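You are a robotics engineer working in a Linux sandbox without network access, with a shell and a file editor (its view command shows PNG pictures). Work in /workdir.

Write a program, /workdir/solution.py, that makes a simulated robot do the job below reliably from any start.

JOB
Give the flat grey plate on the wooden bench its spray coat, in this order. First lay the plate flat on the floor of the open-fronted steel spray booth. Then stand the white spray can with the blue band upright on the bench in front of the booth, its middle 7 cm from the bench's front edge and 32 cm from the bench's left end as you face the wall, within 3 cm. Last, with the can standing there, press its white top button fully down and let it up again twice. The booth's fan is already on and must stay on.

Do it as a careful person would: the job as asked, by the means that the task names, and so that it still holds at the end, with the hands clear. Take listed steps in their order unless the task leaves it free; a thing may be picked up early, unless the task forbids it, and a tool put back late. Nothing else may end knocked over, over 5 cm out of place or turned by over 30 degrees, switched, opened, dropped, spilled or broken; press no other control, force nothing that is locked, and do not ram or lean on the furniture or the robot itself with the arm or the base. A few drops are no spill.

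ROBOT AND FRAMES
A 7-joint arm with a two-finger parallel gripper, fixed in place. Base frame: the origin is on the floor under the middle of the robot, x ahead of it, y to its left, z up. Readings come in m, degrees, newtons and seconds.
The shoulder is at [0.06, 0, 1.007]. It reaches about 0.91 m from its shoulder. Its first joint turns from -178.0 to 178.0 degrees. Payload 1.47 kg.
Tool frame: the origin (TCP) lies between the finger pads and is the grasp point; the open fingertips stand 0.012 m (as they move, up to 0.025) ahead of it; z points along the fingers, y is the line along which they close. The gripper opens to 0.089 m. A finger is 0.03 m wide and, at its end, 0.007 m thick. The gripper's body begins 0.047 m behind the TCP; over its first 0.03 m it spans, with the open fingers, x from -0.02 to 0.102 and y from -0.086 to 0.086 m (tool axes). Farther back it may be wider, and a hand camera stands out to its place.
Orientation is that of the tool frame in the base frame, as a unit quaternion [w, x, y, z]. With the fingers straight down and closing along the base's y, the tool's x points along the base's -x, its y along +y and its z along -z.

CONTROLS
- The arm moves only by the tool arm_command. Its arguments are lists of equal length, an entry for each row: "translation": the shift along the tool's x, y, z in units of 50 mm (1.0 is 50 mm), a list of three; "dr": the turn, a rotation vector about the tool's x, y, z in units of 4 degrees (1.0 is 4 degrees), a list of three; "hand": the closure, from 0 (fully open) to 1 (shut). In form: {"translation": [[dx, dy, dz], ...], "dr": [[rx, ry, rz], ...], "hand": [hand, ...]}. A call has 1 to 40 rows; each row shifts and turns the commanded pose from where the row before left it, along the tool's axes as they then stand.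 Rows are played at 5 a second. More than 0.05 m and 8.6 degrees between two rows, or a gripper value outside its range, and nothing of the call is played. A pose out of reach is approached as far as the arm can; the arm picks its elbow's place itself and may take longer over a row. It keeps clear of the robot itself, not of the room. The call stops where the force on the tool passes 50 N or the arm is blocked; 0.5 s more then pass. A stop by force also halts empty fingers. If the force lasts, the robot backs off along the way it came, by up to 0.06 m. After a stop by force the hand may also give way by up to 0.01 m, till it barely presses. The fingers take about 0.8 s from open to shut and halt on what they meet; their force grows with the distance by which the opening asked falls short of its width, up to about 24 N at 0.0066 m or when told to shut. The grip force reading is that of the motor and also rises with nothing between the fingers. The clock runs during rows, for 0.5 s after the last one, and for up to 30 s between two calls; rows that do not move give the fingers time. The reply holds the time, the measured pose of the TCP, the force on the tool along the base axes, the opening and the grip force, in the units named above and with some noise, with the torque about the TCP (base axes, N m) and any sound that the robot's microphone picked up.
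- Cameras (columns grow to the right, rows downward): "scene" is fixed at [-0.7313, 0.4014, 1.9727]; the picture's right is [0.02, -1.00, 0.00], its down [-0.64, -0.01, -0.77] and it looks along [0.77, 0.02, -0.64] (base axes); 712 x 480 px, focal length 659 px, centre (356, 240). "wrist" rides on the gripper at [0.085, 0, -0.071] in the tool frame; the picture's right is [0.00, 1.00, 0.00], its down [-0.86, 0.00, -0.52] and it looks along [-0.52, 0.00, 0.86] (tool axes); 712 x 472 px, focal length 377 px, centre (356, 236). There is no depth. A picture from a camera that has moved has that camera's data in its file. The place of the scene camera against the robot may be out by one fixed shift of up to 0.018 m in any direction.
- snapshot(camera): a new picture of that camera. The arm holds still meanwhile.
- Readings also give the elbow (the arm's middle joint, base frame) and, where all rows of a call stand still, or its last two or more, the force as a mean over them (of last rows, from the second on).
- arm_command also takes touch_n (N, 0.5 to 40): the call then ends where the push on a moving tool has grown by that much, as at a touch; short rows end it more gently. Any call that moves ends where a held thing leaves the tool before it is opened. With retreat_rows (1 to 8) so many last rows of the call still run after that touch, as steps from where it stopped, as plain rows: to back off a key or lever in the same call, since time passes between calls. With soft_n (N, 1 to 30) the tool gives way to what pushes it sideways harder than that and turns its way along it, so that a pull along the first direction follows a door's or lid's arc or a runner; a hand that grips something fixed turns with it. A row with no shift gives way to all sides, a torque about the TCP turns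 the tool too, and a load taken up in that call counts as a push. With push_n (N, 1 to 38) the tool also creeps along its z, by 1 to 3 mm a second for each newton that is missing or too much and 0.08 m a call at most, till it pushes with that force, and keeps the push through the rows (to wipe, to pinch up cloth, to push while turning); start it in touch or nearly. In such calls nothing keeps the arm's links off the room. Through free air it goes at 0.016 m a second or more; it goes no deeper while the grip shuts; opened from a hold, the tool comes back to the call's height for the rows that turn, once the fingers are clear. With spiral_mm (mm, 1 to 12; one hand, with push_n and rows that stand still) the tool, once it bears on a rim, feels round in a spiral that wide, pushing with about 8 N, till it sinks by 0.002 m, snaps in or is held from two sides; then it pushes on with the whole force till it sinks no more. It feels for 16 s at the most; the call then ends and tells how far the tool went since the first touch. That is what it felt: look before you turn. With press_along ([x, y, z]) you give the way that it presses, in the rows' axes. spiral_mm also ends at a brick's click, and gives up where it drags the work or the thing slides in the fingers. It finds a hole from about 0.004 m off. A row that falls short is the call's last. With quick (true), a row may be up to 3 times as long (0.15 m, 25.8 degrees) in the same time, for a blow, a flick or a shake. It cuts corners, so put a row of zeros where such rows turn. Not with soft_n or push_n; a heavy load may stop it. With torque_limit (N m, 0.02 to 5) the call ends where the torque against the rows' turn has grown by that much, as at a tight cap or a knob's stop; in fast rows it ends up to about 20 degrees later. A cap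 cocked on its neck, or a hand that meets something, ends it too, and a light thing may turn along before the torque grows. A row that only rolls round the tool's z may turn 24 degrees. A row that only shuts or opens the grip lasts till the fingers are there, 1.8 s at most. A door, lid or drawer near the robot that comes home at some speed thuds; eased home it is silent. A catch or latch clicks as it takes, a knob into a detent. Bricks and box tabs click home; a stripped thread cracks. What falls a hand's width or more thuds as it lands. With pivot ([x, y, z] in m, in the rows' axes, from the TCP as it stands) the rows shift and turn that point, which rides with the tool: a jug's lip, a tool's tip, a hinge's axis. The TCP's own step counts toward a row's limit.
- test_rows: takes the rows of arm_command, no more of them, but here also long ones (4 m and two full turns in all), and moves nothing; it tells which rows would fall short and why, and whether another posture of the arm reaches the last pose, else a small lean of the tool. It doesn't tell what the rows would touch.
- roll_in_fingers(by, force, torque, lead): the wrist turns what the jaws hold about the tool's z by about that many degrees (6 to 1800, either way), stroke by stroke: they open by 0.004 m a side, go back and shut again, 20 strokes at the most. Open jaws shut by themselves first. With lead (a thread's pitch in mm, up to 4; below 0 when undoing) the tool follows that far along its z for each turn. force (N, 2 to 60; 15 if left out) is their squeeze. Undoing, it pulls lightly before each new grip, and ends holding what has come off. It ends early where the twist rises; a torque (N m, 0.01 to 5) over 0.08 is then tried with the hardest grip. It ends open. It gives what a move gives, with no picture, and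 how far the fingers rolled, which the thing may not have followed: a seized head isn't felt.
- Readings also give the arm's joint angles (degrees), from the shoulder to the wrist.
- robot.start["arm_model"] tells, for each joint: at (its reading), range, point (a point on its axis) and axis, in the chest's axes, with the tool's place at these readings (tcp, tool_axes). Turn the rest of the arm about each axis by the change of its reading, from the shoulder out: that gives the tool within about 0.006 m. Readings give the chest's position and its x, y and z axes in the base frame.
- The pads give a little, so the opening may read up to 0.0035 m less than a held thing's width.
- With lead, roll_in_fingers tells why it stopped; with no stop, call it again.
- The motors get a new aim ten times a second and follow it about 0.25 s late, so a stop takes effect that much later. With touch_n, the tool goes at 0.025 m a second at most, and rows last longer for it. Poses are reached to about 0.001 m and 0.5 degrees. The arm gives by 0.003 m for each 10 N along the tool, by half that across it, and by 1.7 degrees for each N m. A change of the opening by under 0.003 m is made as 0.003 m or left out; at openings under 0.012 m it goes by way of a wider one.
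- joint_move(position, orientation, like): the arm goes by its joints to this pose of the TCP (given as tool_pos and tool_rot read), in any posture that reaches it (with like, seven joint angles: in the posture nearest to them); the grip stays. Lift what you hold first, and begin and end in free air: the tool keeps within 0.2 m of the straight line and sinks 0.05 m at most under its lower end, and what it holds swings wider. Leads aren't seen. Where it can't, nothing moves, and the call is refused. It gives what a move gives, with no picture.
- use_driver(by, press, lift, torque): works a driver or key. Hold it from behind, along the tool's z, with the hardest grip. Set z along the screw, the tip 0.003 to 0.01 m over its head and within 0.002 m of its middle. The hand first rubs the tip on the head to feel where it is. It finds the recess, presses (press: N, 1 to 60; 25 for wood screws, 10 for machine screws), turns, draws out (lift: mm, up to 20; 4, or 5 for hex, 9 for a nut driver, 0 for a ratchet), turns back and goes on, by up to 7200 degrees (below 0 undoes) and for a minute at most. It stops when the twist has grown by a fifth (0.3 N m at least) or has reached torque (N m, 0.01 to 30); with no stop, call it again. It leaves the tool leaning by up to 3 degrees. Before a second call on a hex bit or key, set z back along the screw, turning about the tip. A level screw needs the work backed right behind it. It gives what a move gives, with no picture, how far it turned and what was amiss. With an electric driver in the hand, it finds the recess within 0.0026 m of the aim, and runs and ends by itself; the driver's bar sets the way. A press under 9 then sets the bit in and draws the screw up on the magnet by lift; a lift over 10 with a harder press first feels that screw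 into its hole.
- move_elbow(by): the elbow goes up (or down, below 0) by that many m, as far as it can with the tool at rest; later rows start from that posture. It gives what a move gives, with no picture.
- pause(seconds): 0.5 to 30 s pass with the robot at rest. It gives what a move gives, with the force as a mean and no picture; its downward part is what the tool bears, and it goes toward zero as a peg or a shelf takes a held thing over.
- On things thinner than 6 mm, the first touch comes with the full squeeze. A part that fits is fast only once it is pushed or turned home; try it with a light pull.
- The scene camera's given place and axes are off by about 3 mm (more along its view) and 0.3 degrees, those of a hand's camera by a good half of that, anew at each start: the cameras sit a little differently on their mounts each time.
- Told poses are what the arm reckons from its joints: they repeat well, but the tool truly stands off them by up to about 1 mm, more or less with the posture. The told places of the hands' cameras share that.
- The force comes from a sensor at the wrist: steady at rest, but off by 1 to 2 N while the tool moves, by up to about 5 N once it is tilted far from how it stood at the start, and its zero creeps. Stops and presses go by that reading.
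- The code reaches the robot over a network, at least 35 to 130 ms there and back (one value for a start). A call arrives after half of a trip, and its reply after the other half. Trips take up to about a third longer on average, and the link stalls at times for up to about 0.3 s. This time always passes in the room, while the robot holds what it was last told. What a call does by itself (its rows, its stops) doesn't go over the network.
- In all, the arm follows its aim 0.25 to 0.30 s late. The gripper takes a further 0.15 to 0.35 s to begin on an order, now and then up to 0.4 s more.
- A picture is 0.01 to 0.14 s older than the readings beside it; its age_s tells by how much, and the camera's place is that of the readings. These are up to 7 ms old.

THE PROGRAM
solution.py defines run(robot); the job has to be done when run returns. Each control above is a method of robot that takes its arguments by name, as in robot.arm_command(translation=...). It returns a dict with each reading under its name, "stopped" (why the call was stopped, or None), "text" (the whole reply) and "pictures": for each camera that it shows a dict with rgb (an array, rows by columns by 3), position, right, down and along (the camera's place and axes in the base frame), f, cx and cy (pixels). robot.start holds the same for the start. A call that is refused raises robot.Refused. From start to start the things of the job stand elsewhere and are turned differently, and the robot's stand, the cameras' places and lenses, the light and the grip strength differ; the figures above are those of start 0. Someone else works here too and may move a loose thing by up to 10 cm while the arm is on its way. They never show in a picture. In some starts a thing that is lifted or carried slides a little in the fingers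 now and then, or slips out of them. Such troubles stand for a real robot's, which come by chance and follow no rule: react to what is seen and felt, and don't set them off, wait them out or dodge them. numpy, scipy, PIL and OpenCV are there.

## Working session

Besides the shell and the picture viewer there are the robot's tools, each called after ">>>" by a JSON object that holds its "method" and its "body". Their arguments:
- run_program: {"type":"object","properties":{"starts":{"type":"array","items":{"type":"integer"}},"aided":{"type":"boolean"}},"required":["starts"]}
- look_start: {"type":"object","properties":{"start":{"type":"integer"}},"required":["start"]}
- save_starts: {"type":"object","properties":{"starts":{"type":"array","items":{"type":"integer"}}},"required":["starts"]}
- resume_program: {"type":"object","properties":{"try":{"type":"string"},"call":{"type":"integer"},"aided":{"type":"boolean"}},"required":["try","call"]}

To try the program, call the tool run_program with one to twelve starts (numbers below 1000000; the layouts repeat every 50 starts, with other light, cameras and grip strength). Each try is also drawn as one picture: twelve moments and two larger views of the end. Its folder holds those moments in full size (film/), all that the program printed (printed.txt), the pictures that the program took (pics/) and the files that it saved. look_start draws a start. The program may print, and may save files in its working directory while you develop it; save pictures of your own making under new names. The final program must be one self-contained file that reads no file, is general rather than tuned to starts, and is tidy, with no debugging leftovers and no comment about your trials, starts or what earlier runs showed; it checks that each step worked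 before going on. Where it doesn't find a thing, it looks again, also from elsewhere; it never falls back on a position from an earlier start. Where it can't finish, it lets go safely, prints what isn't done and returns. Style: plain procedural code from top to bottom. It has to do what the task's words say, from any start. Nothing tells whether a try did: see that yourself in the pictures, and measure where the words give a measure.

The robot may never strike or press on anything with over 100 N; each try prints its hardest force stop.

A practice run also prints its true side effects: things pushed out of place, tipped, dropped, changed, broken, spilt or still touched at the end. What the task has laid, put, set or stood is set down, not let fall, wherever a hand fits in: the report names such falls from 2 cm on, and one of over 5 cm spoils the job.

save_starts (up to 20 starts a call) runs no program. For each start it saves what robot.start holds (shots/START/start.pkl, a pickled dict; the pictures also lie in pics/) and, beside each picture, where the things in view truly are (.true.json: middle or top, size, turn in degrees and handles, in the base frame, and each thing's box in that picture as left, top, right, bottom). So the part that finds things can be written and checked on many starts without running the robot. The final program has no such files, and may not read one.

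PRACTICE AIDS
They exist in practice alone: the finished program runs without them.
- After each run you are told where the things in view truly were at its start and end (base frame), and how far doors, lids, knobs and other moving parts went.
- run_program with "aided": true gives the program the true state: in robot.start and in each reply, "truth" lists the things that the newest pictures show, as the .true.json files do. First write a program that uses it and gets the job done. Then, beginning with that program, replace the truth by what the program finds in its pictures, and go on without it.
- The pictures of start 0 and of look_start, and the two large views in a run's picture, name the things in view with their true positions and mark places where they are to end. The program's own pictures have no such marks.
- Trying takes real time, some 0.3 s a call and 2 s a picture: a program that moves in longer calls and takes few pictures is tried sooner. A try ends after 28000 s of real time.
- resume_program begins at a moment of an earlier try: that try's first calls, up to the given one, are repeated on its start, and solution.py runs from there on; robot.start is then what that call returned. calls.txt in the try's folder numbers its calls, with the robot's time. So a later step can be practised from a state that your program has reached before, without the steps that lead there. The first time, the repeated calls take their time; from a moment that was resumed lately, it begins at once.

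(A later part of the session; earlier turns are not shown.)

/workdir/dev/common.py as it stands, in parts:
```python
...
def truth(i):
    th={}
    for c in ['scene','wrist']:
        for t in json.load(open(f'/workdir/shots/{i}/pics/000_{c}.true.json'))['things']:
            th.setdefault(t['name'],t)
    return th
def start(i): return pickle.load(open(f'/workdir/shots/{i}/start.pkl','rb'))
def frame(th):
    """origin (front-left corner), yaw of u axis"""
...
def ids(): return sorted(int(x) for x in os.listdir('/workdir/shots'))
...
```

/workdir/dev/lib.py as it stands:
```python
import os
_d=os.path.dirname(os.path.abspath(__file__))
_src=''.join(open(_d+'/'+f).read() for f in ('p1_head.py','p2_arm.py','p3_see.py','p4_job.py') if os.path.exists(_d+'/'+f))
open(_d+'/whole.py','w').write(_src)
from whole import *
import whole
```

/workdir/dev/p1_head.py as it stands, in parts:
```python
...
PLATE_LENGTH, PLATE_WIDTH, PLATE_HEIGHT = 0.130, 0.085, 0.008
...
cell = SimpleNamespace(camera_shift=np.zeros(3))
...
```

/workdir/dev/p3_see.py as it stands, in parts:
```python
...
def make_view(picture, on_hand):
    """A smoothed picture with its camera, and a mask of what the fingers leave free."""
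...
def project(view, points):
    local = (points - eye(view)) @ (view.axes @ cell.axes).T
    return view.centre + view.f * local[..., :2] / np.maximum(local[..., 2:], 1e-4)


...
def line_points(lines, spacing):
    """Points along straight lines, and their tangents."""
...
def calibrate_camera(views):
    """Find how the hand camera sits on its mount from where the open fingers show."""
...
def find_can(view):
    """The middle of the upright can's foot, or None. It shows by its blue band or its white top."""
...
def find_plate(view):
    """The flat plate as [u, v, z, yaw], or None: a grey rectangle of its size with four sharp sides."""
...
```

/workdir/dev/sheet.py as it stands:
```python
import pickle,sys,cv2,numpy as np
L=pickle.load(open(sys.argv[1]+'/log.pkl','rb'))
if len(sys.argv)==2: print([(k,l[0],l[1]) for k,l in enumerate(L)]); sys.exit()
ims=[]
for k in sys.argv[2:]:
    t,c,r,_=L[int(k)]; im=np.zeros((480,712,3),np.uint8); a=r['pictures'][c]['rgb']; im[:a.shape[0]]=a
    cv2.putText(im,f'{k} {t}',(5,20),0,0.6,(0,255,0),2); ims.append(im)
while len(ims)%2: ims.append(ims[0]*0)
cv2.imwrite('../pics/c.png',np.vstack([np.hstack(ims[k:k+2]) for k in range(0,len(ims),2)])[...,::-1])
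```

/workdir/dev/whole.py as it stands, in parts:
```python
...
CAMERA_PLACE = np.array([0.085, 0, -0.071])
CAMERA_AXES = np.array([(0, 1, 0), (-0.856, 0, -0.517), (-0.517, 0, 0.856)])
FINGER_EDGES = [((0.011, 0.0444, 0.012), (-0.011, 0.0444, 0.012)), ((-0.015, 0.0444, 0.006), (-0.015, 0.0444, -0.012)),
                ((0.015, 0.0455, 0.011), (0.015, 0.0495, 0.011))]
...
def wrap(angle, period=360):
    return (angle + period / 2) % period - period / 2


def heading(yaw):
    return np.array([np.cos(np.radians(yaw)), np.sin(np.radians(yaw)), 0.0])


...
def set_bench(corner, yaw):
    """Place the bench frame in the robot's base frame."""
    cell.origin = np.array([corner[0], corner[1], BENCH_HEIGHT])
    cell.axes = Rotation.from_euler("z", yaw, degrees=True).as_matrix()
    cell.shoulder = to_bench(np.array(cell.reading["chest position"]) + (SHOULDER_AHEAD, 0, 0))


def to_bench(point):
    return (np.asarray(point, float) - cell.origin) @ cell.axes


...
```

View /workdir/start0/pics/000_scene.png

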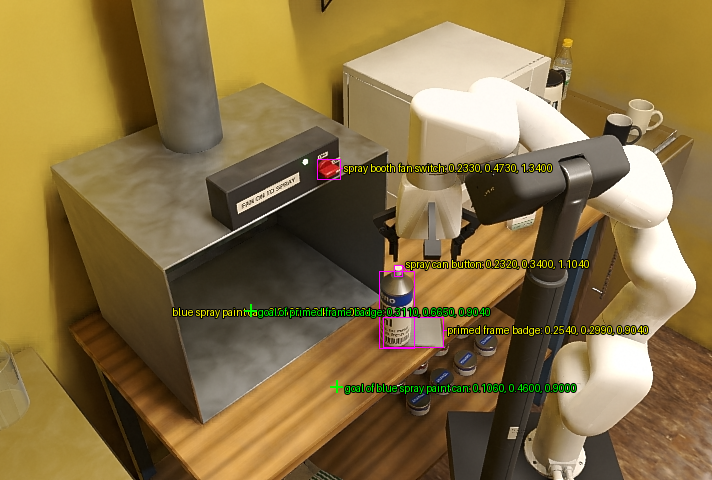

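```bash
cd /workdir/dev; python sheet.py ../runs/004_start15; cat ../runs/004_start15/printed.txt | head -120
```

```text
[(0, 'survey', 'wrist'), (1, 'can_pre', 'wrist'), (2, 'can_near', 'wrist'), (3, 'can_at', 'wrist'), (4, 'can_shut', 'wrist'), (5, 'can_lift', 'wrist'), (6, 'can_lift', 'scene'), (7, 'can_carried', 'wrist'), (8, 'can_open', 'wrist'), (9, 'can_back', 'wrist'), (10, 'plate_hover', 'wrist'), (11, 'plate_low', 'wrist'), (12, 'plate_touch', 'wrist'), (13, 'plate_shut', 'wrist'), (14, 'plate_lift', 'wrist'), (15, 'plate_lift', 'scene'), (16, 'plate_carried', 'wrist'), (17, 'plate_open', 'wrist'), (18, 'plate_up', 'wrist'), (19, 'plate_up2', 'wrist'), (20, 'can_pre', 'wrist'), (21, 'can_near', 'wrist'), (22, 'can_at', 'wrist'), (23, 'can_shut', 'wrist'), (24, 'can_lift', 'wrist'), (25, 'can_lift', 'scene'), (26, 'can_carried', 'wrist'), (27, 'can_open', 'wrist'), (28, 'can_back', 'wrist'), (29, 'press_over', 'wrist'), (30, 'press_shut', 'wrist'), (31, 'press_low', 'wrist'), (32, 'press', 'wrist'), (33, 'press', 'wrist'), (34, 'press', 'wrist'), (35, 'press', 'wrist'), (36, 'press', 'wrist'), (37, 'press', 'wrist'), (38, 'press', 'wrist'), (39, 'press', 'wrist'), (40, 'press', 'wrist'), (41, 'press', 'wrist'), (42, 'press', 'wrist'), (43, 'press', 'wrist'), (44, 'press', 'wrist'), (45, 'press', 'wrist'), (46, 'press', 'wrist'), (47, 'press', 'wrist'), (48, 'press', 'wrist'), (49, 'press', 'wrist'), (50, 'press', 'wrist'), (51, 'press', 'wrist'), (52, 'press', 'wrist'), (53, 'press', 'wrist'), (54, 'press', 'wrist'), (55, 'press', 'wrist')]
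start 0.0 [  0.458    0.084    0.3739 225.       0.    ] [45.2, -15.9, 0.4, 80.4, 0.1, 115.6, -134.3] F [0.0, 0.0, 0.0] M [0.0, 0.0, 0.0] gap 0.0888 0.1 None
survey 5.8 [ 0.2496  0.02    0.3296 99.7591 24.852 ] [30.5, -50.7, 29.2, 113.0, 22.1, 87.3, 4.3] F [0.3, 0.0, 0.5] M [-0.02, 0.04, 0.01] gap 0.0888 0.1 None
elbow 7.3 [ 0.2496  0.0202  0.3299 99.8698 24.7413] [67.0, -40.0, 15.1, 114.0, -0.9, 82.4, 25.6] F [0.6, 0.4, 0.0] M [-0.04, 0.07, 0.02] gap 0.0888 0.1 None
clock: 7.3
tool_pos: [0.0919, 0.3325, 1.2299]
tool_rot: [-0.099, 0.867, 0.45, 0.19]
wrist_force: [0.6, 0.4, 0.0]
moment: [-0.04, 0.07, 0.02]
finger_gap: 0.0888
finger_force: 0.1
joint angles: [67.0, -40.0, 15.1, 114.0, -0.9, 82.4, 25.6]
elbow: [-0.0109, -0.132, 1.264]
out of reach, approached as far as the arm can: row 1
chest position: [-0.0001, 0.0, 1.0072]
chest axes: [[1.0, 0.0, 0.0], [0.0, 1.0, 0.0], [0.0, 0.0, 1.0]]
[-1.     -0.0307 -0.0196 -0.0022  0.0265  0.0334  0.0193  0.0136  0.0193  0.0334  0.04    0.04    0.04    0.04   -1.    ]
pre 12.9 [ 0.8597  0.0238  0.2455 84.7262 35.2504] [70.7, -58.0, -58.9, 112.0, -33.9, 69.5, -24.4] F [0.6, 0.0, 0.1] M [0.0, 0.07, 0.03] gap 0.0888 0.1 None
near 14.7 [ 0.8632  0.0682  0.1797 84.5025 35.0402] [75.5, -57.0, -67.4, 118.2, -38.3, 58.5, -21.7] F [0.2, -0.1, 0.1] M [0.01, 0.02, 0.02] gap 0.0888 0.1 None
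at 17.2 [ 0.8665  0.0911  0.1477 84.4701 35.0033] [79.1, -55.7, -72.8, 119.8, -40.3, 52.8, -20.8] F [0.3, -0.2, 0.0] M [0.04, 0.02, 0.03] gap 0.0888 0.0 None
shut 20.7 [ 0.8665  0.0911  0.148  84.5025 35.0402] [79.1, -55.7, -72.8, 119.8, -40.3, 52.8, -20.8] F [0.4, -0.1, 0.3] M [0.0, 0.03, 0.02] gap 0.0652 27.7 None
weight -3.7
lift 23.2 [ 0.8661  0.0914  0.1549 84.5025 35.0402] [79.2, -55.3, -72.0, 119.0, -39.7, 53.7, -20.9] F [0.5, 0.3, -3.7] M [-0.05, 0.07, 0.0] gap 0.0652 27.6 None
[[  0.8499   0.0914   0.1549 104.9366  35.0301]
 [  0.4956   0.06     0.1551 166.2389  35.    ]
 [  0.125    0.0888   0.1554 166.2389  35.    ]]
None
carried 36.2 [  0.1253   0.088    0.1529 166.3385  34.7364] [133.6, -31.0, -44.0, 136.6, -4.6, 36.4, -30.1] F [0.5, 0.4, -3.3] M [-0.09, 0.02, 0.06] gap 0.0652 27.7 None
[0.1199 0.0892 0.013 ] {'name': 'blue spray paint can', 'centre': [0.049, 0.473, 1.005], 'size': [0.066, 0.066, 0.184], 'yaw': -68.0, 'tilt': 0, 'foot_top_z': [0.913, 1.097]}
stopped in row 7: the force on the tool changed by as much as was asked; the commanded pose now lies on the row's line, as far along as the tool got
down 38.3 [  0.1254   0.0889   0.1399 166.3385  34.7364] [133.9, -30.2, -45.0, 138.1, -3.9, 34.3, -31.2] F [0.8, -0.3, -1.6] M [-0.06, 0.01, 0.05] gap 0.0652 28.0 stopped in row 7: the force on the tool changed by as much as was asked; the commanded pose now lies on the row's line, as far along as the tool got
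-2.9
back 44.2 [  0.1922   0.0723   0.2379 166.2721  34.9151] [124.6, -43.3, -35.4, 131.0, -7.7, 55.2, -27.9] F [0.2, 0.2, 0.1] M [-0.02, 0.01, 0.03] gap 0.0888 0.1 None
[ 0.1199  0.0906 -0.    ]
[[  0.9104   0.109    0.0144 166.      10.    ]
 [  0.9104   0.109    0.0144 166.     -10.    ]
 [  0.9104   0.109    0.0144 -14.      10.    ]
 [  0.9104   0.109    0.0144 -14.     -10.    ]] [0.0212 0.0166 0.0166 0.0212]
hover 50.8 [  0.9099   0.1079   0.1129 165.9066  10.2245] [123.8, -66.5, -78.9, 72.4, -59.4, 108.3, -96.2] F [0.3, 0.0, 0.3] M [0.0, 0.04, 0.01] gap 0.0888 0.1 None
low 53.0 [  0.9103   0.1095   0.0324 165.9304  10.0303] [119.3, -73.6, -81.6, 83.4, -64.4, 100.4, -94.0] F [0.4, -0.2, 0.3] M [0.03, 0.06, 0.01] gap 0.0888 0.0 None
low 54.0 [  0.9109   0.1088   0.0325 165.9304  10.0303] [119.2, -73.6, -81.6, 83.4, -64.4, 100.4, -94.1] F [0.5, -0.3, 0.3] M [0.04, 0.08, 0.01] gap 0.0888 0.0 None
stopped in row 12: the force on the tool changed by as much as was asked; the commanded pose now lies on the row's line, as far along as the tool got
touch 57.2 [  0.9102   0.109    0.0148 165.9785   9.8484] [119.0, -74.5, -83.0, 84.7, -65.2, 99.2, -93.8] F [0.1, -0.7, 1.4] M [0.06, 0.04, 0.0] gap 0.0888 0.4 stopped in row 12: the force on the tool changed by as much as was asked; the commanded pose now lies on the row's line, as far along as the tool got
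[  0.9104   0.109    0.0144 166.      10.    ]
0.0
shut 62.8 [  0.9104   0.1089   0.0171 165.9601   9.7059] [118.8, -74.4, -82.9, 84.8, -65.1, 99.1, -93.8] F [0.2, -0.1, 0.3] M [0.05, 0.04, -0.02] gap 0.0848 28.1 None
weight -1.4000000000000001
lift 65.6 [  0.9099   0.1086   0.0298 165.9441  10.0733] [119.1, -73.5, -82.1, 83.6, -64.0, 100.1, -94.1] F [0.2, -0.2, -1.1] M [0.04, 0.03, 0.0] gap 0.0848 27.7 None
{'name': 'primed frame badge', 'centre': [0.622, -0.072, 0.917], 'size': [0.13, 0.085, 0.008], 'yaw': 121.0, 'tilt': 0, 'foot_top_z': [0.912, 0.921]}
best [ 0.32    0.35    0.0304 88.3723 10.    ] 0.019826184127783503
[[  0.9099   0.06     0.0298 165.9441  10.0733]
 [  0.2829   0.0857   0.0304  88.3723  10.    ]
 [  0.32     0.35     0.0304  88.3723  10.    ]]
stopped in row 31: the held thing left the tool; the commanded pose is now the measured one
carried 73.0 [  0.5104   0.0745   0.0308 116.7926   9.8455] [97.6, -65.1, -55.6, 152.5, -49.5, 72.4, 3.3] F [-0.2, -0.2, 0.4] M [0.04, 0.0, -0.02] gap 0.0743 0.5 stopped in row 31: the held thing left the tool; the commanded pose is now the measured one
{'name': 'primed frame badge', 'centre': [0.333, 0.165, 0.904], 'size': [0.13, 0.085, 0.008], 'yaw': 75.0, 'tilt': 0, 'foot_top_z': [0.9, 0.908]}
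stopped in row 1: the force on the tool changed by as much as was asked; the commanded pose now lies on the row's line, as far along as the tool got
down 74.0 [  0.5096   0.0748   0.0343 116.6907  10.1958] [97.5, -65.2, -54.9, 152.3, -49.1, 72.4, 3.3] F [0.5, -0.1, 1.4] M [0.05, 0.05, 0.01] gap 0.0 14.6 stopped in row 1: the force on the tool changed by as much as was asked; the commanded pose now lies on the row's line, as far along as the tool got
0.5
open 78.0 [  0.5102   0.0755   0.0347 116.6907  10.1958] [97.4, -65.1, -55.0, 152.2, -49.1, 72.3, 3.2] F [0.6, -0.3, 0.3] M [0.04, 0.09, 0.01] gap 0.0888 0.2 None
up 80.1 [  0.5103   0.0752   0.0549 116.6907  10.1958] [97.5, -64.9, -51.9, 150.0, -46.2, 74.8, 2.6] F [0.2, 0.2, 0.1] M [-0.02, 0.03, 0.0] gap 0.0888 0.0 None
up 81.7 [  0.5104   0.0248   0.0845 116.6907  10.1958] [91.2, -73.9, -41.6, 152.7, -40.1, 84.5, 1.6] F [0.3, -0.4, -0.2] M [0.06, 0.05, 0.01] gap 0.0888 0.1 None
[  0.5272   0.0694   0.     120.    ]
[-0.056  -0.0254  0.0051 -0.0126 -0.0109  0.004   0.0193  0.0136  0.0193  0.0334 -0.0092 -0.0417 -0.06   -0.06   -0.06  ]
pre 86.4 [  0.1916   0.074    0.238  166.2422  34.9687] [137.5, -50.5, -42.3, 130.1, -21.2, 57.8, -17.6] F [0.3, -0.1, 0.2] M [0.02, 0.02, 0.02] gap 0.0888 0.0 None
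near 88.4 [  0.1469   0.0832   0.1715 166.4209  34.9022] [142.1, -43.3, -50.0, 136.1, -22.4, 43.5, -17.4] F [0.6, -0.3, 0.5] M [0.03, 0.04, 0.04] gap 0.0888 0.1 None
at 90.9 [  0.1248   0.0902   0.1399 165.8021  34.9363] [145.8, -37.8, -54.9, 137.4, -21.5, 36.0, -17.9] F [0.3, 0.1, 0.4] M [-0.02, 0.0, 0.03] gap 0.0888 0.1 None
shut 94.4 [  0.1248   0.0898   0.1402 165.8261  34.9604] [145.8, -37.9, -54.8, 137.5, -21.6, 36.0, -17.9] F [-0.1, -0.3, 0.2] M [0.01, -0.01, 0.03] gap 0.0652 27.8 None
weight -4.0
lift 97.2 [  0.1249   0.0891   0.155  166.2789  34.8435] [145.6, -38.4, -53.4, 135.5, -20.7, 38.8, -18.2] F [0.2, -0.1, -3.5] M [0.0, -0.01, 0.02] gap 0.0652 28.2 None
[[  0.175    0.0842   0.1551 166.2789  34.8435]
 [  0.2751   0.0744   0.1553 166.2789  34.8435]
 [  0.3251   0.0695   0.1554 174.7904  35.    ]]
None
carried 101.4 [  0.3249   0.0699   0.1535 175.1269  35.2674] [123.0, -71.1, -50.8, 142.8, -26.3, 67.4, -38.4] F [0.4, -0.1, -3.6] M [0.0, 0.02, 0.03] gap 0.0652 27.9 None
[0.3193 0.0708 0.013 ] {'name': 'blue spray paint can', 'centre': [0.177, 0.319, 1.005], 'size': [0.066, 0.066, 0.184], 'yaw': -59.0, 'tilt': 0, 'foot_top_z': [0.913, 1.098]}
stopped in row 7: the force on the tool changed by as much as was asked; the commanded pose now lies on the row's line, as far along as the tool got
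down 103.5 [  0.325    0.0699   0.1405 174.6241  35.0882] [121.9, -71.0, -52.0, 144.8, -27.2, 65.5, -38.7] F [0.2, 0.0, -2.7] M [0.03, -0.02, 0.02] gap 0.0652 27.3 stopped in row 7: the force on the tool changed by as much as was asked; the commanded pose now lies on the row's line, as far along as the tool got
-3.9
back 109.4 [  0.394    0.0627   0.2384 174.6075  35.2335] [120.4, -71.9, -43.4, 128.0, -20.3, 84.6, -41.2] F [0.3, 0.1, 0.0] M [0.0, 0.03, 0.03] gap 0.0888 0.0 None
[ 0.3193  0.0708 -0.    ]
best [  0.3193   0.0708   0.279  144.8426   0.    ] 0.020023453388482944
over 112.2 [  0.3192   0.0711   0.2788 144.6546   0.3094] [117.1, -28.7, -31.3, 103.6, -14.8, 100.7, -13.6] F [0.0, 0.0, -0.1] M [0.01, 0.0, 0.0] gap 0.0888 0.0 None
5mm 116.9 [  0.3194   0.0714   0.2338 144.6552  -0.0136] [116.5, -31.6, -31.9, 112.9, -16.2, 94.4, -12.4] F [0.3, -0.2, 0.1] M [0.03, 0.05, 0.0] gap 0.0 22.4 None
0 0.0040999999999999925 0.1 -0.0 0.0
1 0.0028999999999999027 0.1 -0.0 0.0
2 0.0020000000000000018 0.1 -0.0 0.0
3 0.0009999999999998899 0.1 -0.0 0.0
4 9.999999999998899e-05 0.4 -0.0 0.0
5 -0.0007999999999999119 0.9 -0.0 0.0
6 -0.0008999999999999009 2.8 -0.0 0.0
7 -0.0008999999999999009 4.6 -0.0 0.0
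8 -0.0008999999999999009 6.5 -0.0 0.0
9 -0.001000000000000112 8.2 -0.0 0.0
10 -0.0013000000000000789 9.7 0.0003 0.0
11 -0.0017000000000000348 11.2 0.0007 0.0
12 -0.0018000000000000238 11.6 0.0008 0.0
13 -0.0021999999999999797 13.1 0.0011 0.0
14 -0.0025999999999999357 14.3 0.0015 0.0
15 -0.0027999999999999137 15.0 0.0016 0.0
16 -0.0030000000000001137 16.7 0.002 0.0
17 -0.0034000000000000696 18.4 0.0024 0.0
18 -0.0035000000000000586 18.5 0.0024 0.0
19 -0.0038000000000000256 20.0 0.0028 0.0
20 -0.0041999999999999815 21.3 0.0031 0.0
21 -0.0044999999999999485 22.3 0.0034 0.0
22 -0.0047999999999999154 23.7 0.0037 0.0
23 -0.0051000000000001044 25.3 0.004 0.0
up 179.4 [  0.3191   0.0714   0.2654 145.1383  -0.8805] [118.3, -28.7, -32.5, 105.3, -15.2, 100.1, -13.5] F [0.4, 0.1, 0.0] M [-0.02, 0.05, 0.0] gap 0.0 22.5 None
```

```bash
cd /workdir/dev; cat > t_log.py <<'E'
from common import *
from lib import *
import time,sys
L=pickle.load(open(sys.argv[1]+'/log.pkl','rb'))
i=int(sys.argv[1].split('start')[1]); s=start(i); cell.reading=s; th=truth(i); o,a,u,v=frame(th)
set_bench(o,np.degrees(a))
V=[make_view(s['pictures']['wrist'],True)]
print(calibrate_camera(V),cell.camera_shift*1000)
for k,(t,c,r,rd) in enumerate(L[:31]):
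    for x in r.get('truth',[]): th[x['name']]=x
    w=make_view(r['pictures'][c],c=='wrist')
    can=to_bench(th['blue spray paint can']['centre'])-(0,0,0.092)
    p=th['primed frame badge']; p=np.r_[to_bench(p['centre'])-(0,0,0.004),p['yaw']-np.degrees(a)]
    t0=time.time(); f=find_can(w); t1=time.time(); g=find_plate(w); t2=time.time()
    names=[x['name'][:5] for x in r.get('truth',[]) if x['name'] in('blue spray paint can','primed frame badge')]
    print(k,t,c,names,'%.1f %.1f'%(t1-t0,t2-t1),None if f is None else ((f-can)*1000).round(1),None if g is None else np.r_[(g-p)[:3]*1000,wrap(g[3]-p[3],180)].round(1),flush=True)
E
python t_log.py ../runs/004_start15; python sheet.py ../runs/004_start15 0 1 2 10 11 19
```

```text
True [-1.1357 -0.1567  3.3536]
0 survey wrist ['prime', 'blue '] 0.1 0.5 None None
1 can_pre wrist ['prime', 'blue '] 0.1 0.5 [ 0.1 -0.  -0.6] None
2 can_near wrist ['prime', 'blue '] 0.4 0.4 None None
3 can_at wrist ['prime', 'blue '] 0.0 0.4 None None
4 can_shut wrist ['prime', 'blue '] 0.0 0.4 None None
5 can_lift wrist ['prime', 'blue '] 0.0 0.4 None None
6 can_lift scene ['prime', 'blue '] 0.1 1.0 None None
7 can_carried wrist ['prime', 'blue '] 0.0 0.3 None None
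8 can_open wrist ['prime', 'blue '] 0.0 0.3 None None
9 can_back wrist ['prime', 'blue '] 0.0 0.3 [ 0.3 -0.5 -0.4] None
10 plate_hover wrist ['prime', 'blue '] 0.0 0.3 None [ 4.3 -2.  -7.2  0.1]
11 plate_low wrist ['prime', 'blue '] 0.0 0.2 None [ 1.5 -1.2 -4.9  0.2]
12 plate_touch wrist ['prime', 'blue '] 0.0 0.2 None None
13 plate_shut wrist ['prime', 'blue '] 0.0 0.2 None [ 1.8 -1.2 -4.5  0.2]
14 plate_lift wrist ['prime', 'blue '] 0.0 0.2 None [  2.5   1.7 -11.7   0.1]
15 plate_lift scene ['prime', 'blue '] 0.2 1.0 [ 30.5 -12.4   4. ] [207.7  56.5 -13.  -89.3]
16 plate_carried wrist ['prime', 'blue '] 0.0 0.2 None None
17 plate_open wrist ['prime', 'blue '] 0.0 0.2 None None
18 plate_up wrist ['prime', 'blue '] 0.0 0.3 None [ 0.5 -1.  -5.2  0.5]
19 plate_up2 wrist ['prime', 'blue '] 0.0 0.3 None [ 1.5 -1.9 -5.4  0.6]
20 can_pre wrist ['prime', 'blue '] 0.0 0.4 [ 0.2 -0.3 -0.4] None
21 can_near wrist ['prime', 'blue '] 0.1 0.3 None None
22 can_at wrist ['prime', 'blue '] 0.0 0.4 None None
23 can_shut wrist ['prime', 'blue '] 0.0 0.3 None None
24 can_lift wrist ['prime', 'blue '] 0.0 0.3 None None
25 can_lift scene ['prime', 'blue '] 0.1 1.0 None [12.8 -7.  -0.   2.1]
26 can_carried wrist ['prime', 'blue '] 0.0 0.3 None None
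27 can_open wrist ['prime', 'blue '] 0.0 0.4 None None
28 can_back wrist ['prime', 'blue '] 0.0 0.4 [ 1.1 -0.7  0.6] None
29 press_over wrist ['prime', 'blue '] 0.1 0.6 [ 0.8 -0.9 -2.2] None
30 press_shut wrist ['prime', 'blue '] 0.1 0.5 [ 1.1 -1.  -2.3] None
```

View /workdir/pics/c.png

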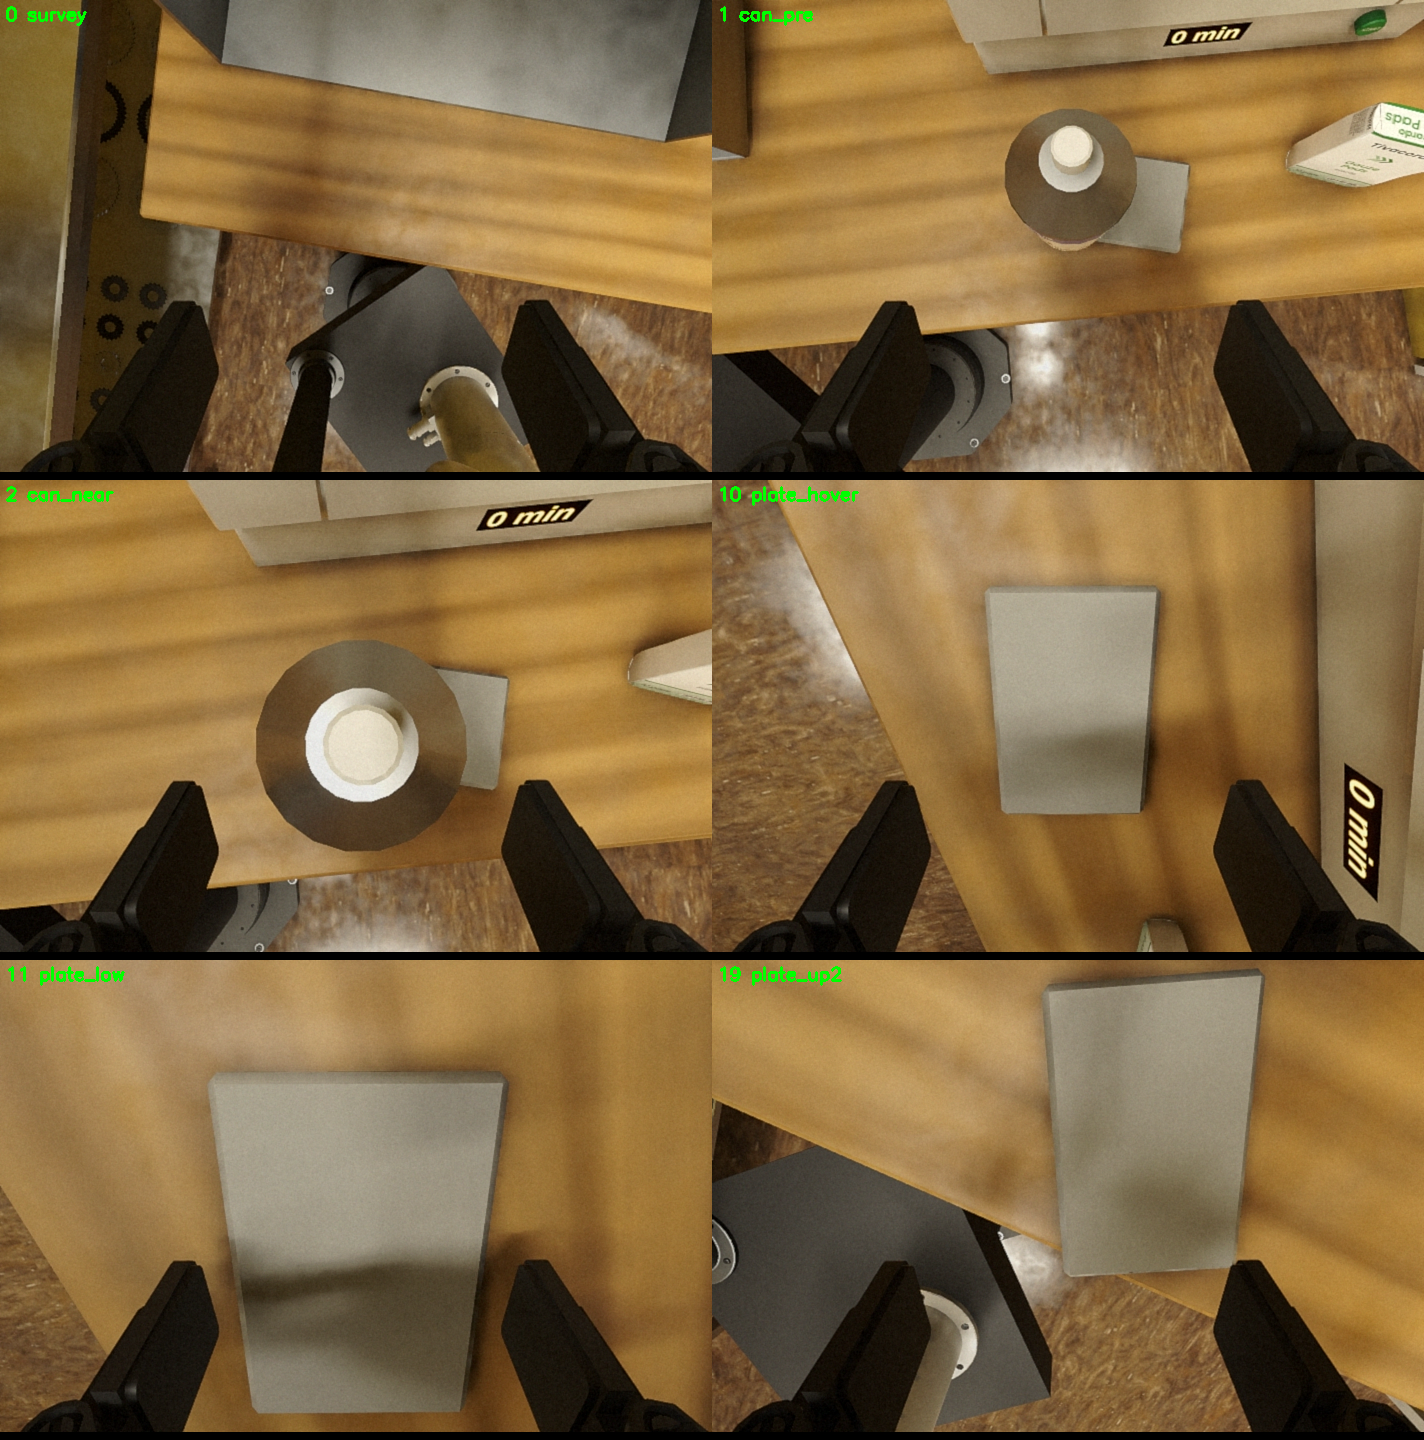

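```bash
cd /workdir/dev; cat > t_ov.py <<'E'
from common import *
from lib import *
import time,sys
L=pickle.load(open(sys.argv[1]+'/log.pkl','rb'))
i=int(sys.argv[1].split('start')[1]); s=start(i); cell.reading=s; th=truth(i); o,a,u,v=frame(th)
set_bench(o,np.degrees(a))
V=[make_view(s['pictures']['wrist'],True)]
print(calibrate_camera(V),cell.camera_shift*1000)
ims=[]
for k in sys.argv[2:]:
    t,c,r,rd=L[int(k)]
    for x in r.get('truth',[]): th[x['name']]=x
    w=make_view(r['pictures'][c],c=='wrist')
    p=th['primed frame badge']; p=np.r_[to_bench(p['centre'])-(0,0,0.004),p['yaw']-np.degrees(a)]
    S=3; im=cv2.resize(r['pictures'][c]['rgb'],None,fx=S,fy=S,interpolation=cv2.INTER_CUBIC)
    axes = np.array([heading(p[3]), heading(p[3] + 90), (0, 0, 1)])
    for z,col in((0,(255,0,0)),(0.008,(0,255,0))):
        C=p[:3]+np.array([(1, 1, 0), (-1, 1, 0), (-1, -1, 0), (1, -1, 0)]) * (PLATE_LENGTH / 2, PLATE_WIDTH / 2, 0)@axes+(0,0,z)
        P,_=line_points(list(zip(C,np.roll(C,-1,0))),0.01)
        for q in project(w,np.vstack([P,C])): cv2.circle(im,tuple(np.int32((q+0.5)*S)),2,col,-1)
    ims.append(im[:,150*S:570*S])
cv2.imwrite('../pics/c.png',np.hstack(ims)[...,::-1])
E
python t_ov.py ../runs/004_start15 11
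```

```text
True [-1.1357 -0.1567  3.3536]
```

View /workdir/pics/c.png

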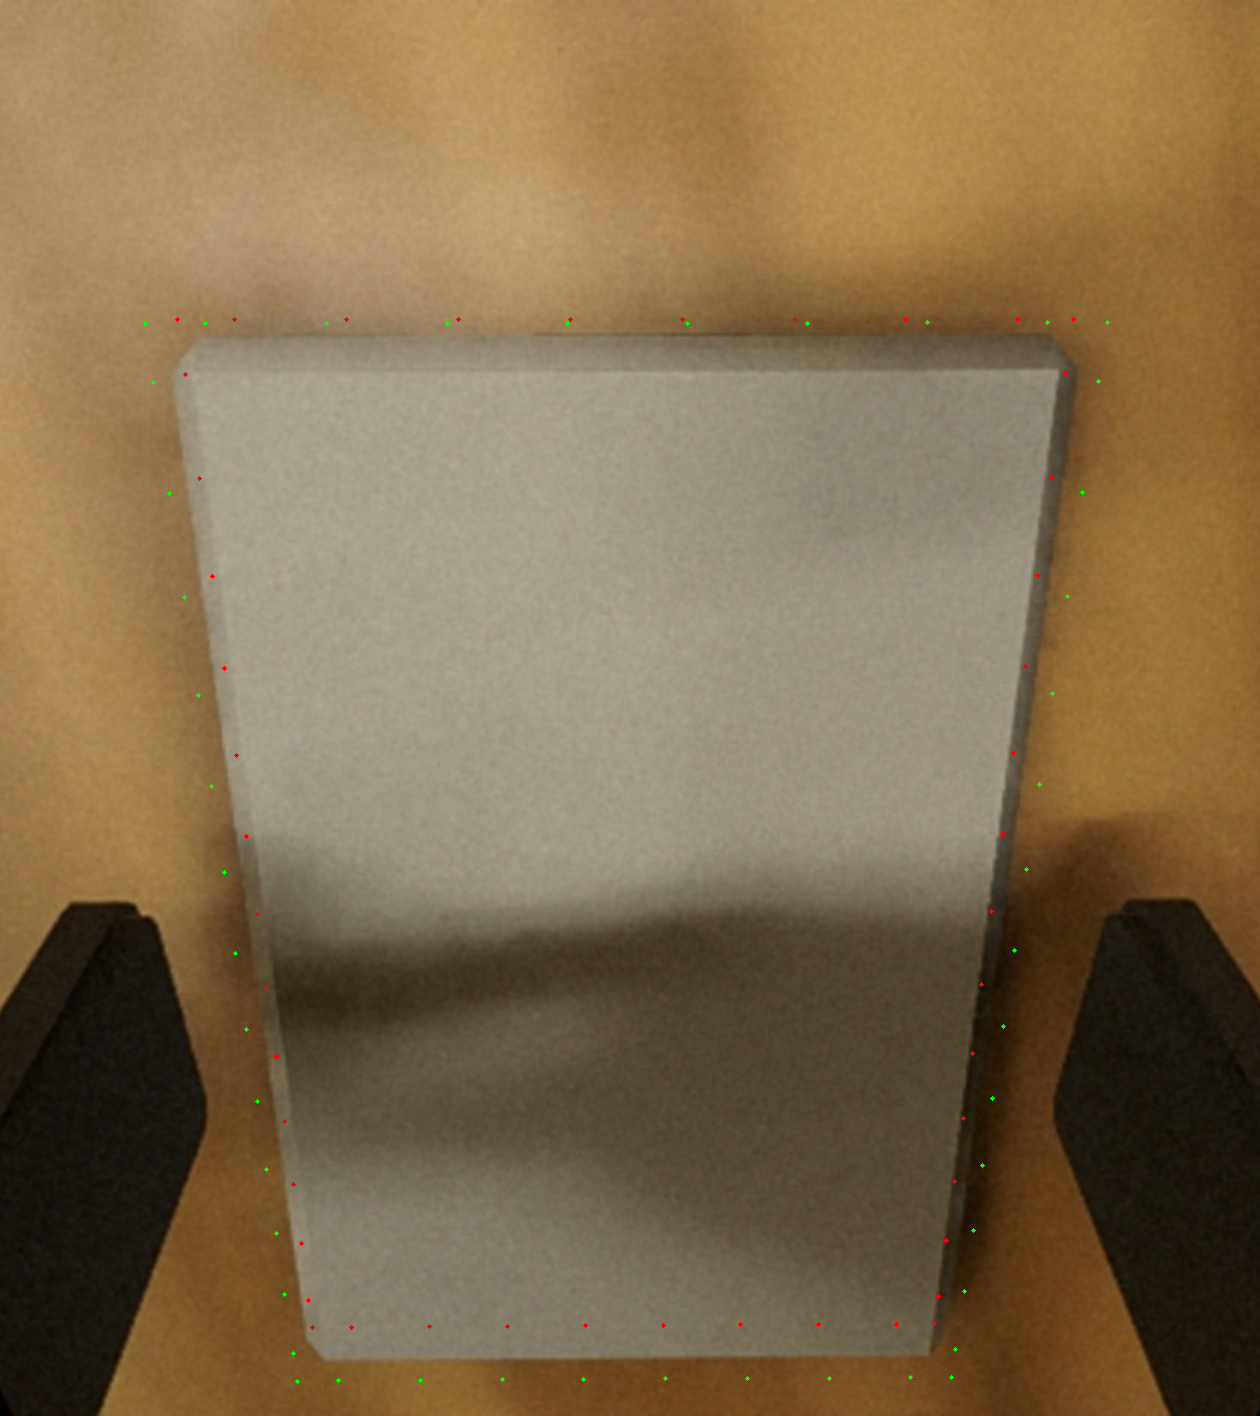

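```bash
cd /workdir/dev; cat > t_fing.py <<'E'
from common import *
from lib import *
import whole
VS=[]
for i in ids():
    s=start(i); cell.reading=s; th=truth(i); o,a,u,v=frame(th); set_bench(o,np.degrees(a))
    VS.append(make_view(s['pictures']['wrist'],True))
def test():
    R=[]
    for V in VS:
        cell.camera_shift=np.zeros(3); ok=calibrate_camera([V]); R.append(np.r_[cell.camera_shift*1000,ok])
    R=np.array(R); print(R.mean(0),R.std(0)); return R
R=test()
print([round(V.f) for V in VS])
# picture
ims=[]
for k in (0,5,15):
    V=VS[k]; cell.camera_shift=R[k,:3]/1000
    S=4; im=cv2.resize(np.uint8((V.image/255)**0.5*255),None,fx=S,fy=S,interpolation=cv2.INTER_CUBIC)
    points,_=line_points([np.array(line) * (1, side, 1) for line in FINGER_EDGES for side in (-1, 1)], 0.002)
    local=(points - CAMERA_PLACE) @ CAMERA_AXES.T-cell.camera_shift
    for q in V.centre+V.f*local[:,:2]/local[:,2:]: cv2.circle(im,tuple(np.int32((q+0.5)*S)),2,(255,0,0),-1)
    ims.append(im[270*S:,120*S:250*S])
cv2.imwrite('../pics/c.png',np.hstack(ims)[...,::-1])
E
python t_fing.py
```

```text
[-0.0278 -0.1773  2.4384  1.    ] [1.016  0.8643 2.1071 0.    ]
[377, 377, 377, 377, 377, 377, 377, 377, 377, 377, 377, 377, 377, 377, 377, 377, 377, 377, 377, 377, 377, 377, 377, 377, 377, 377, 377, 377, 377, 377]
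```

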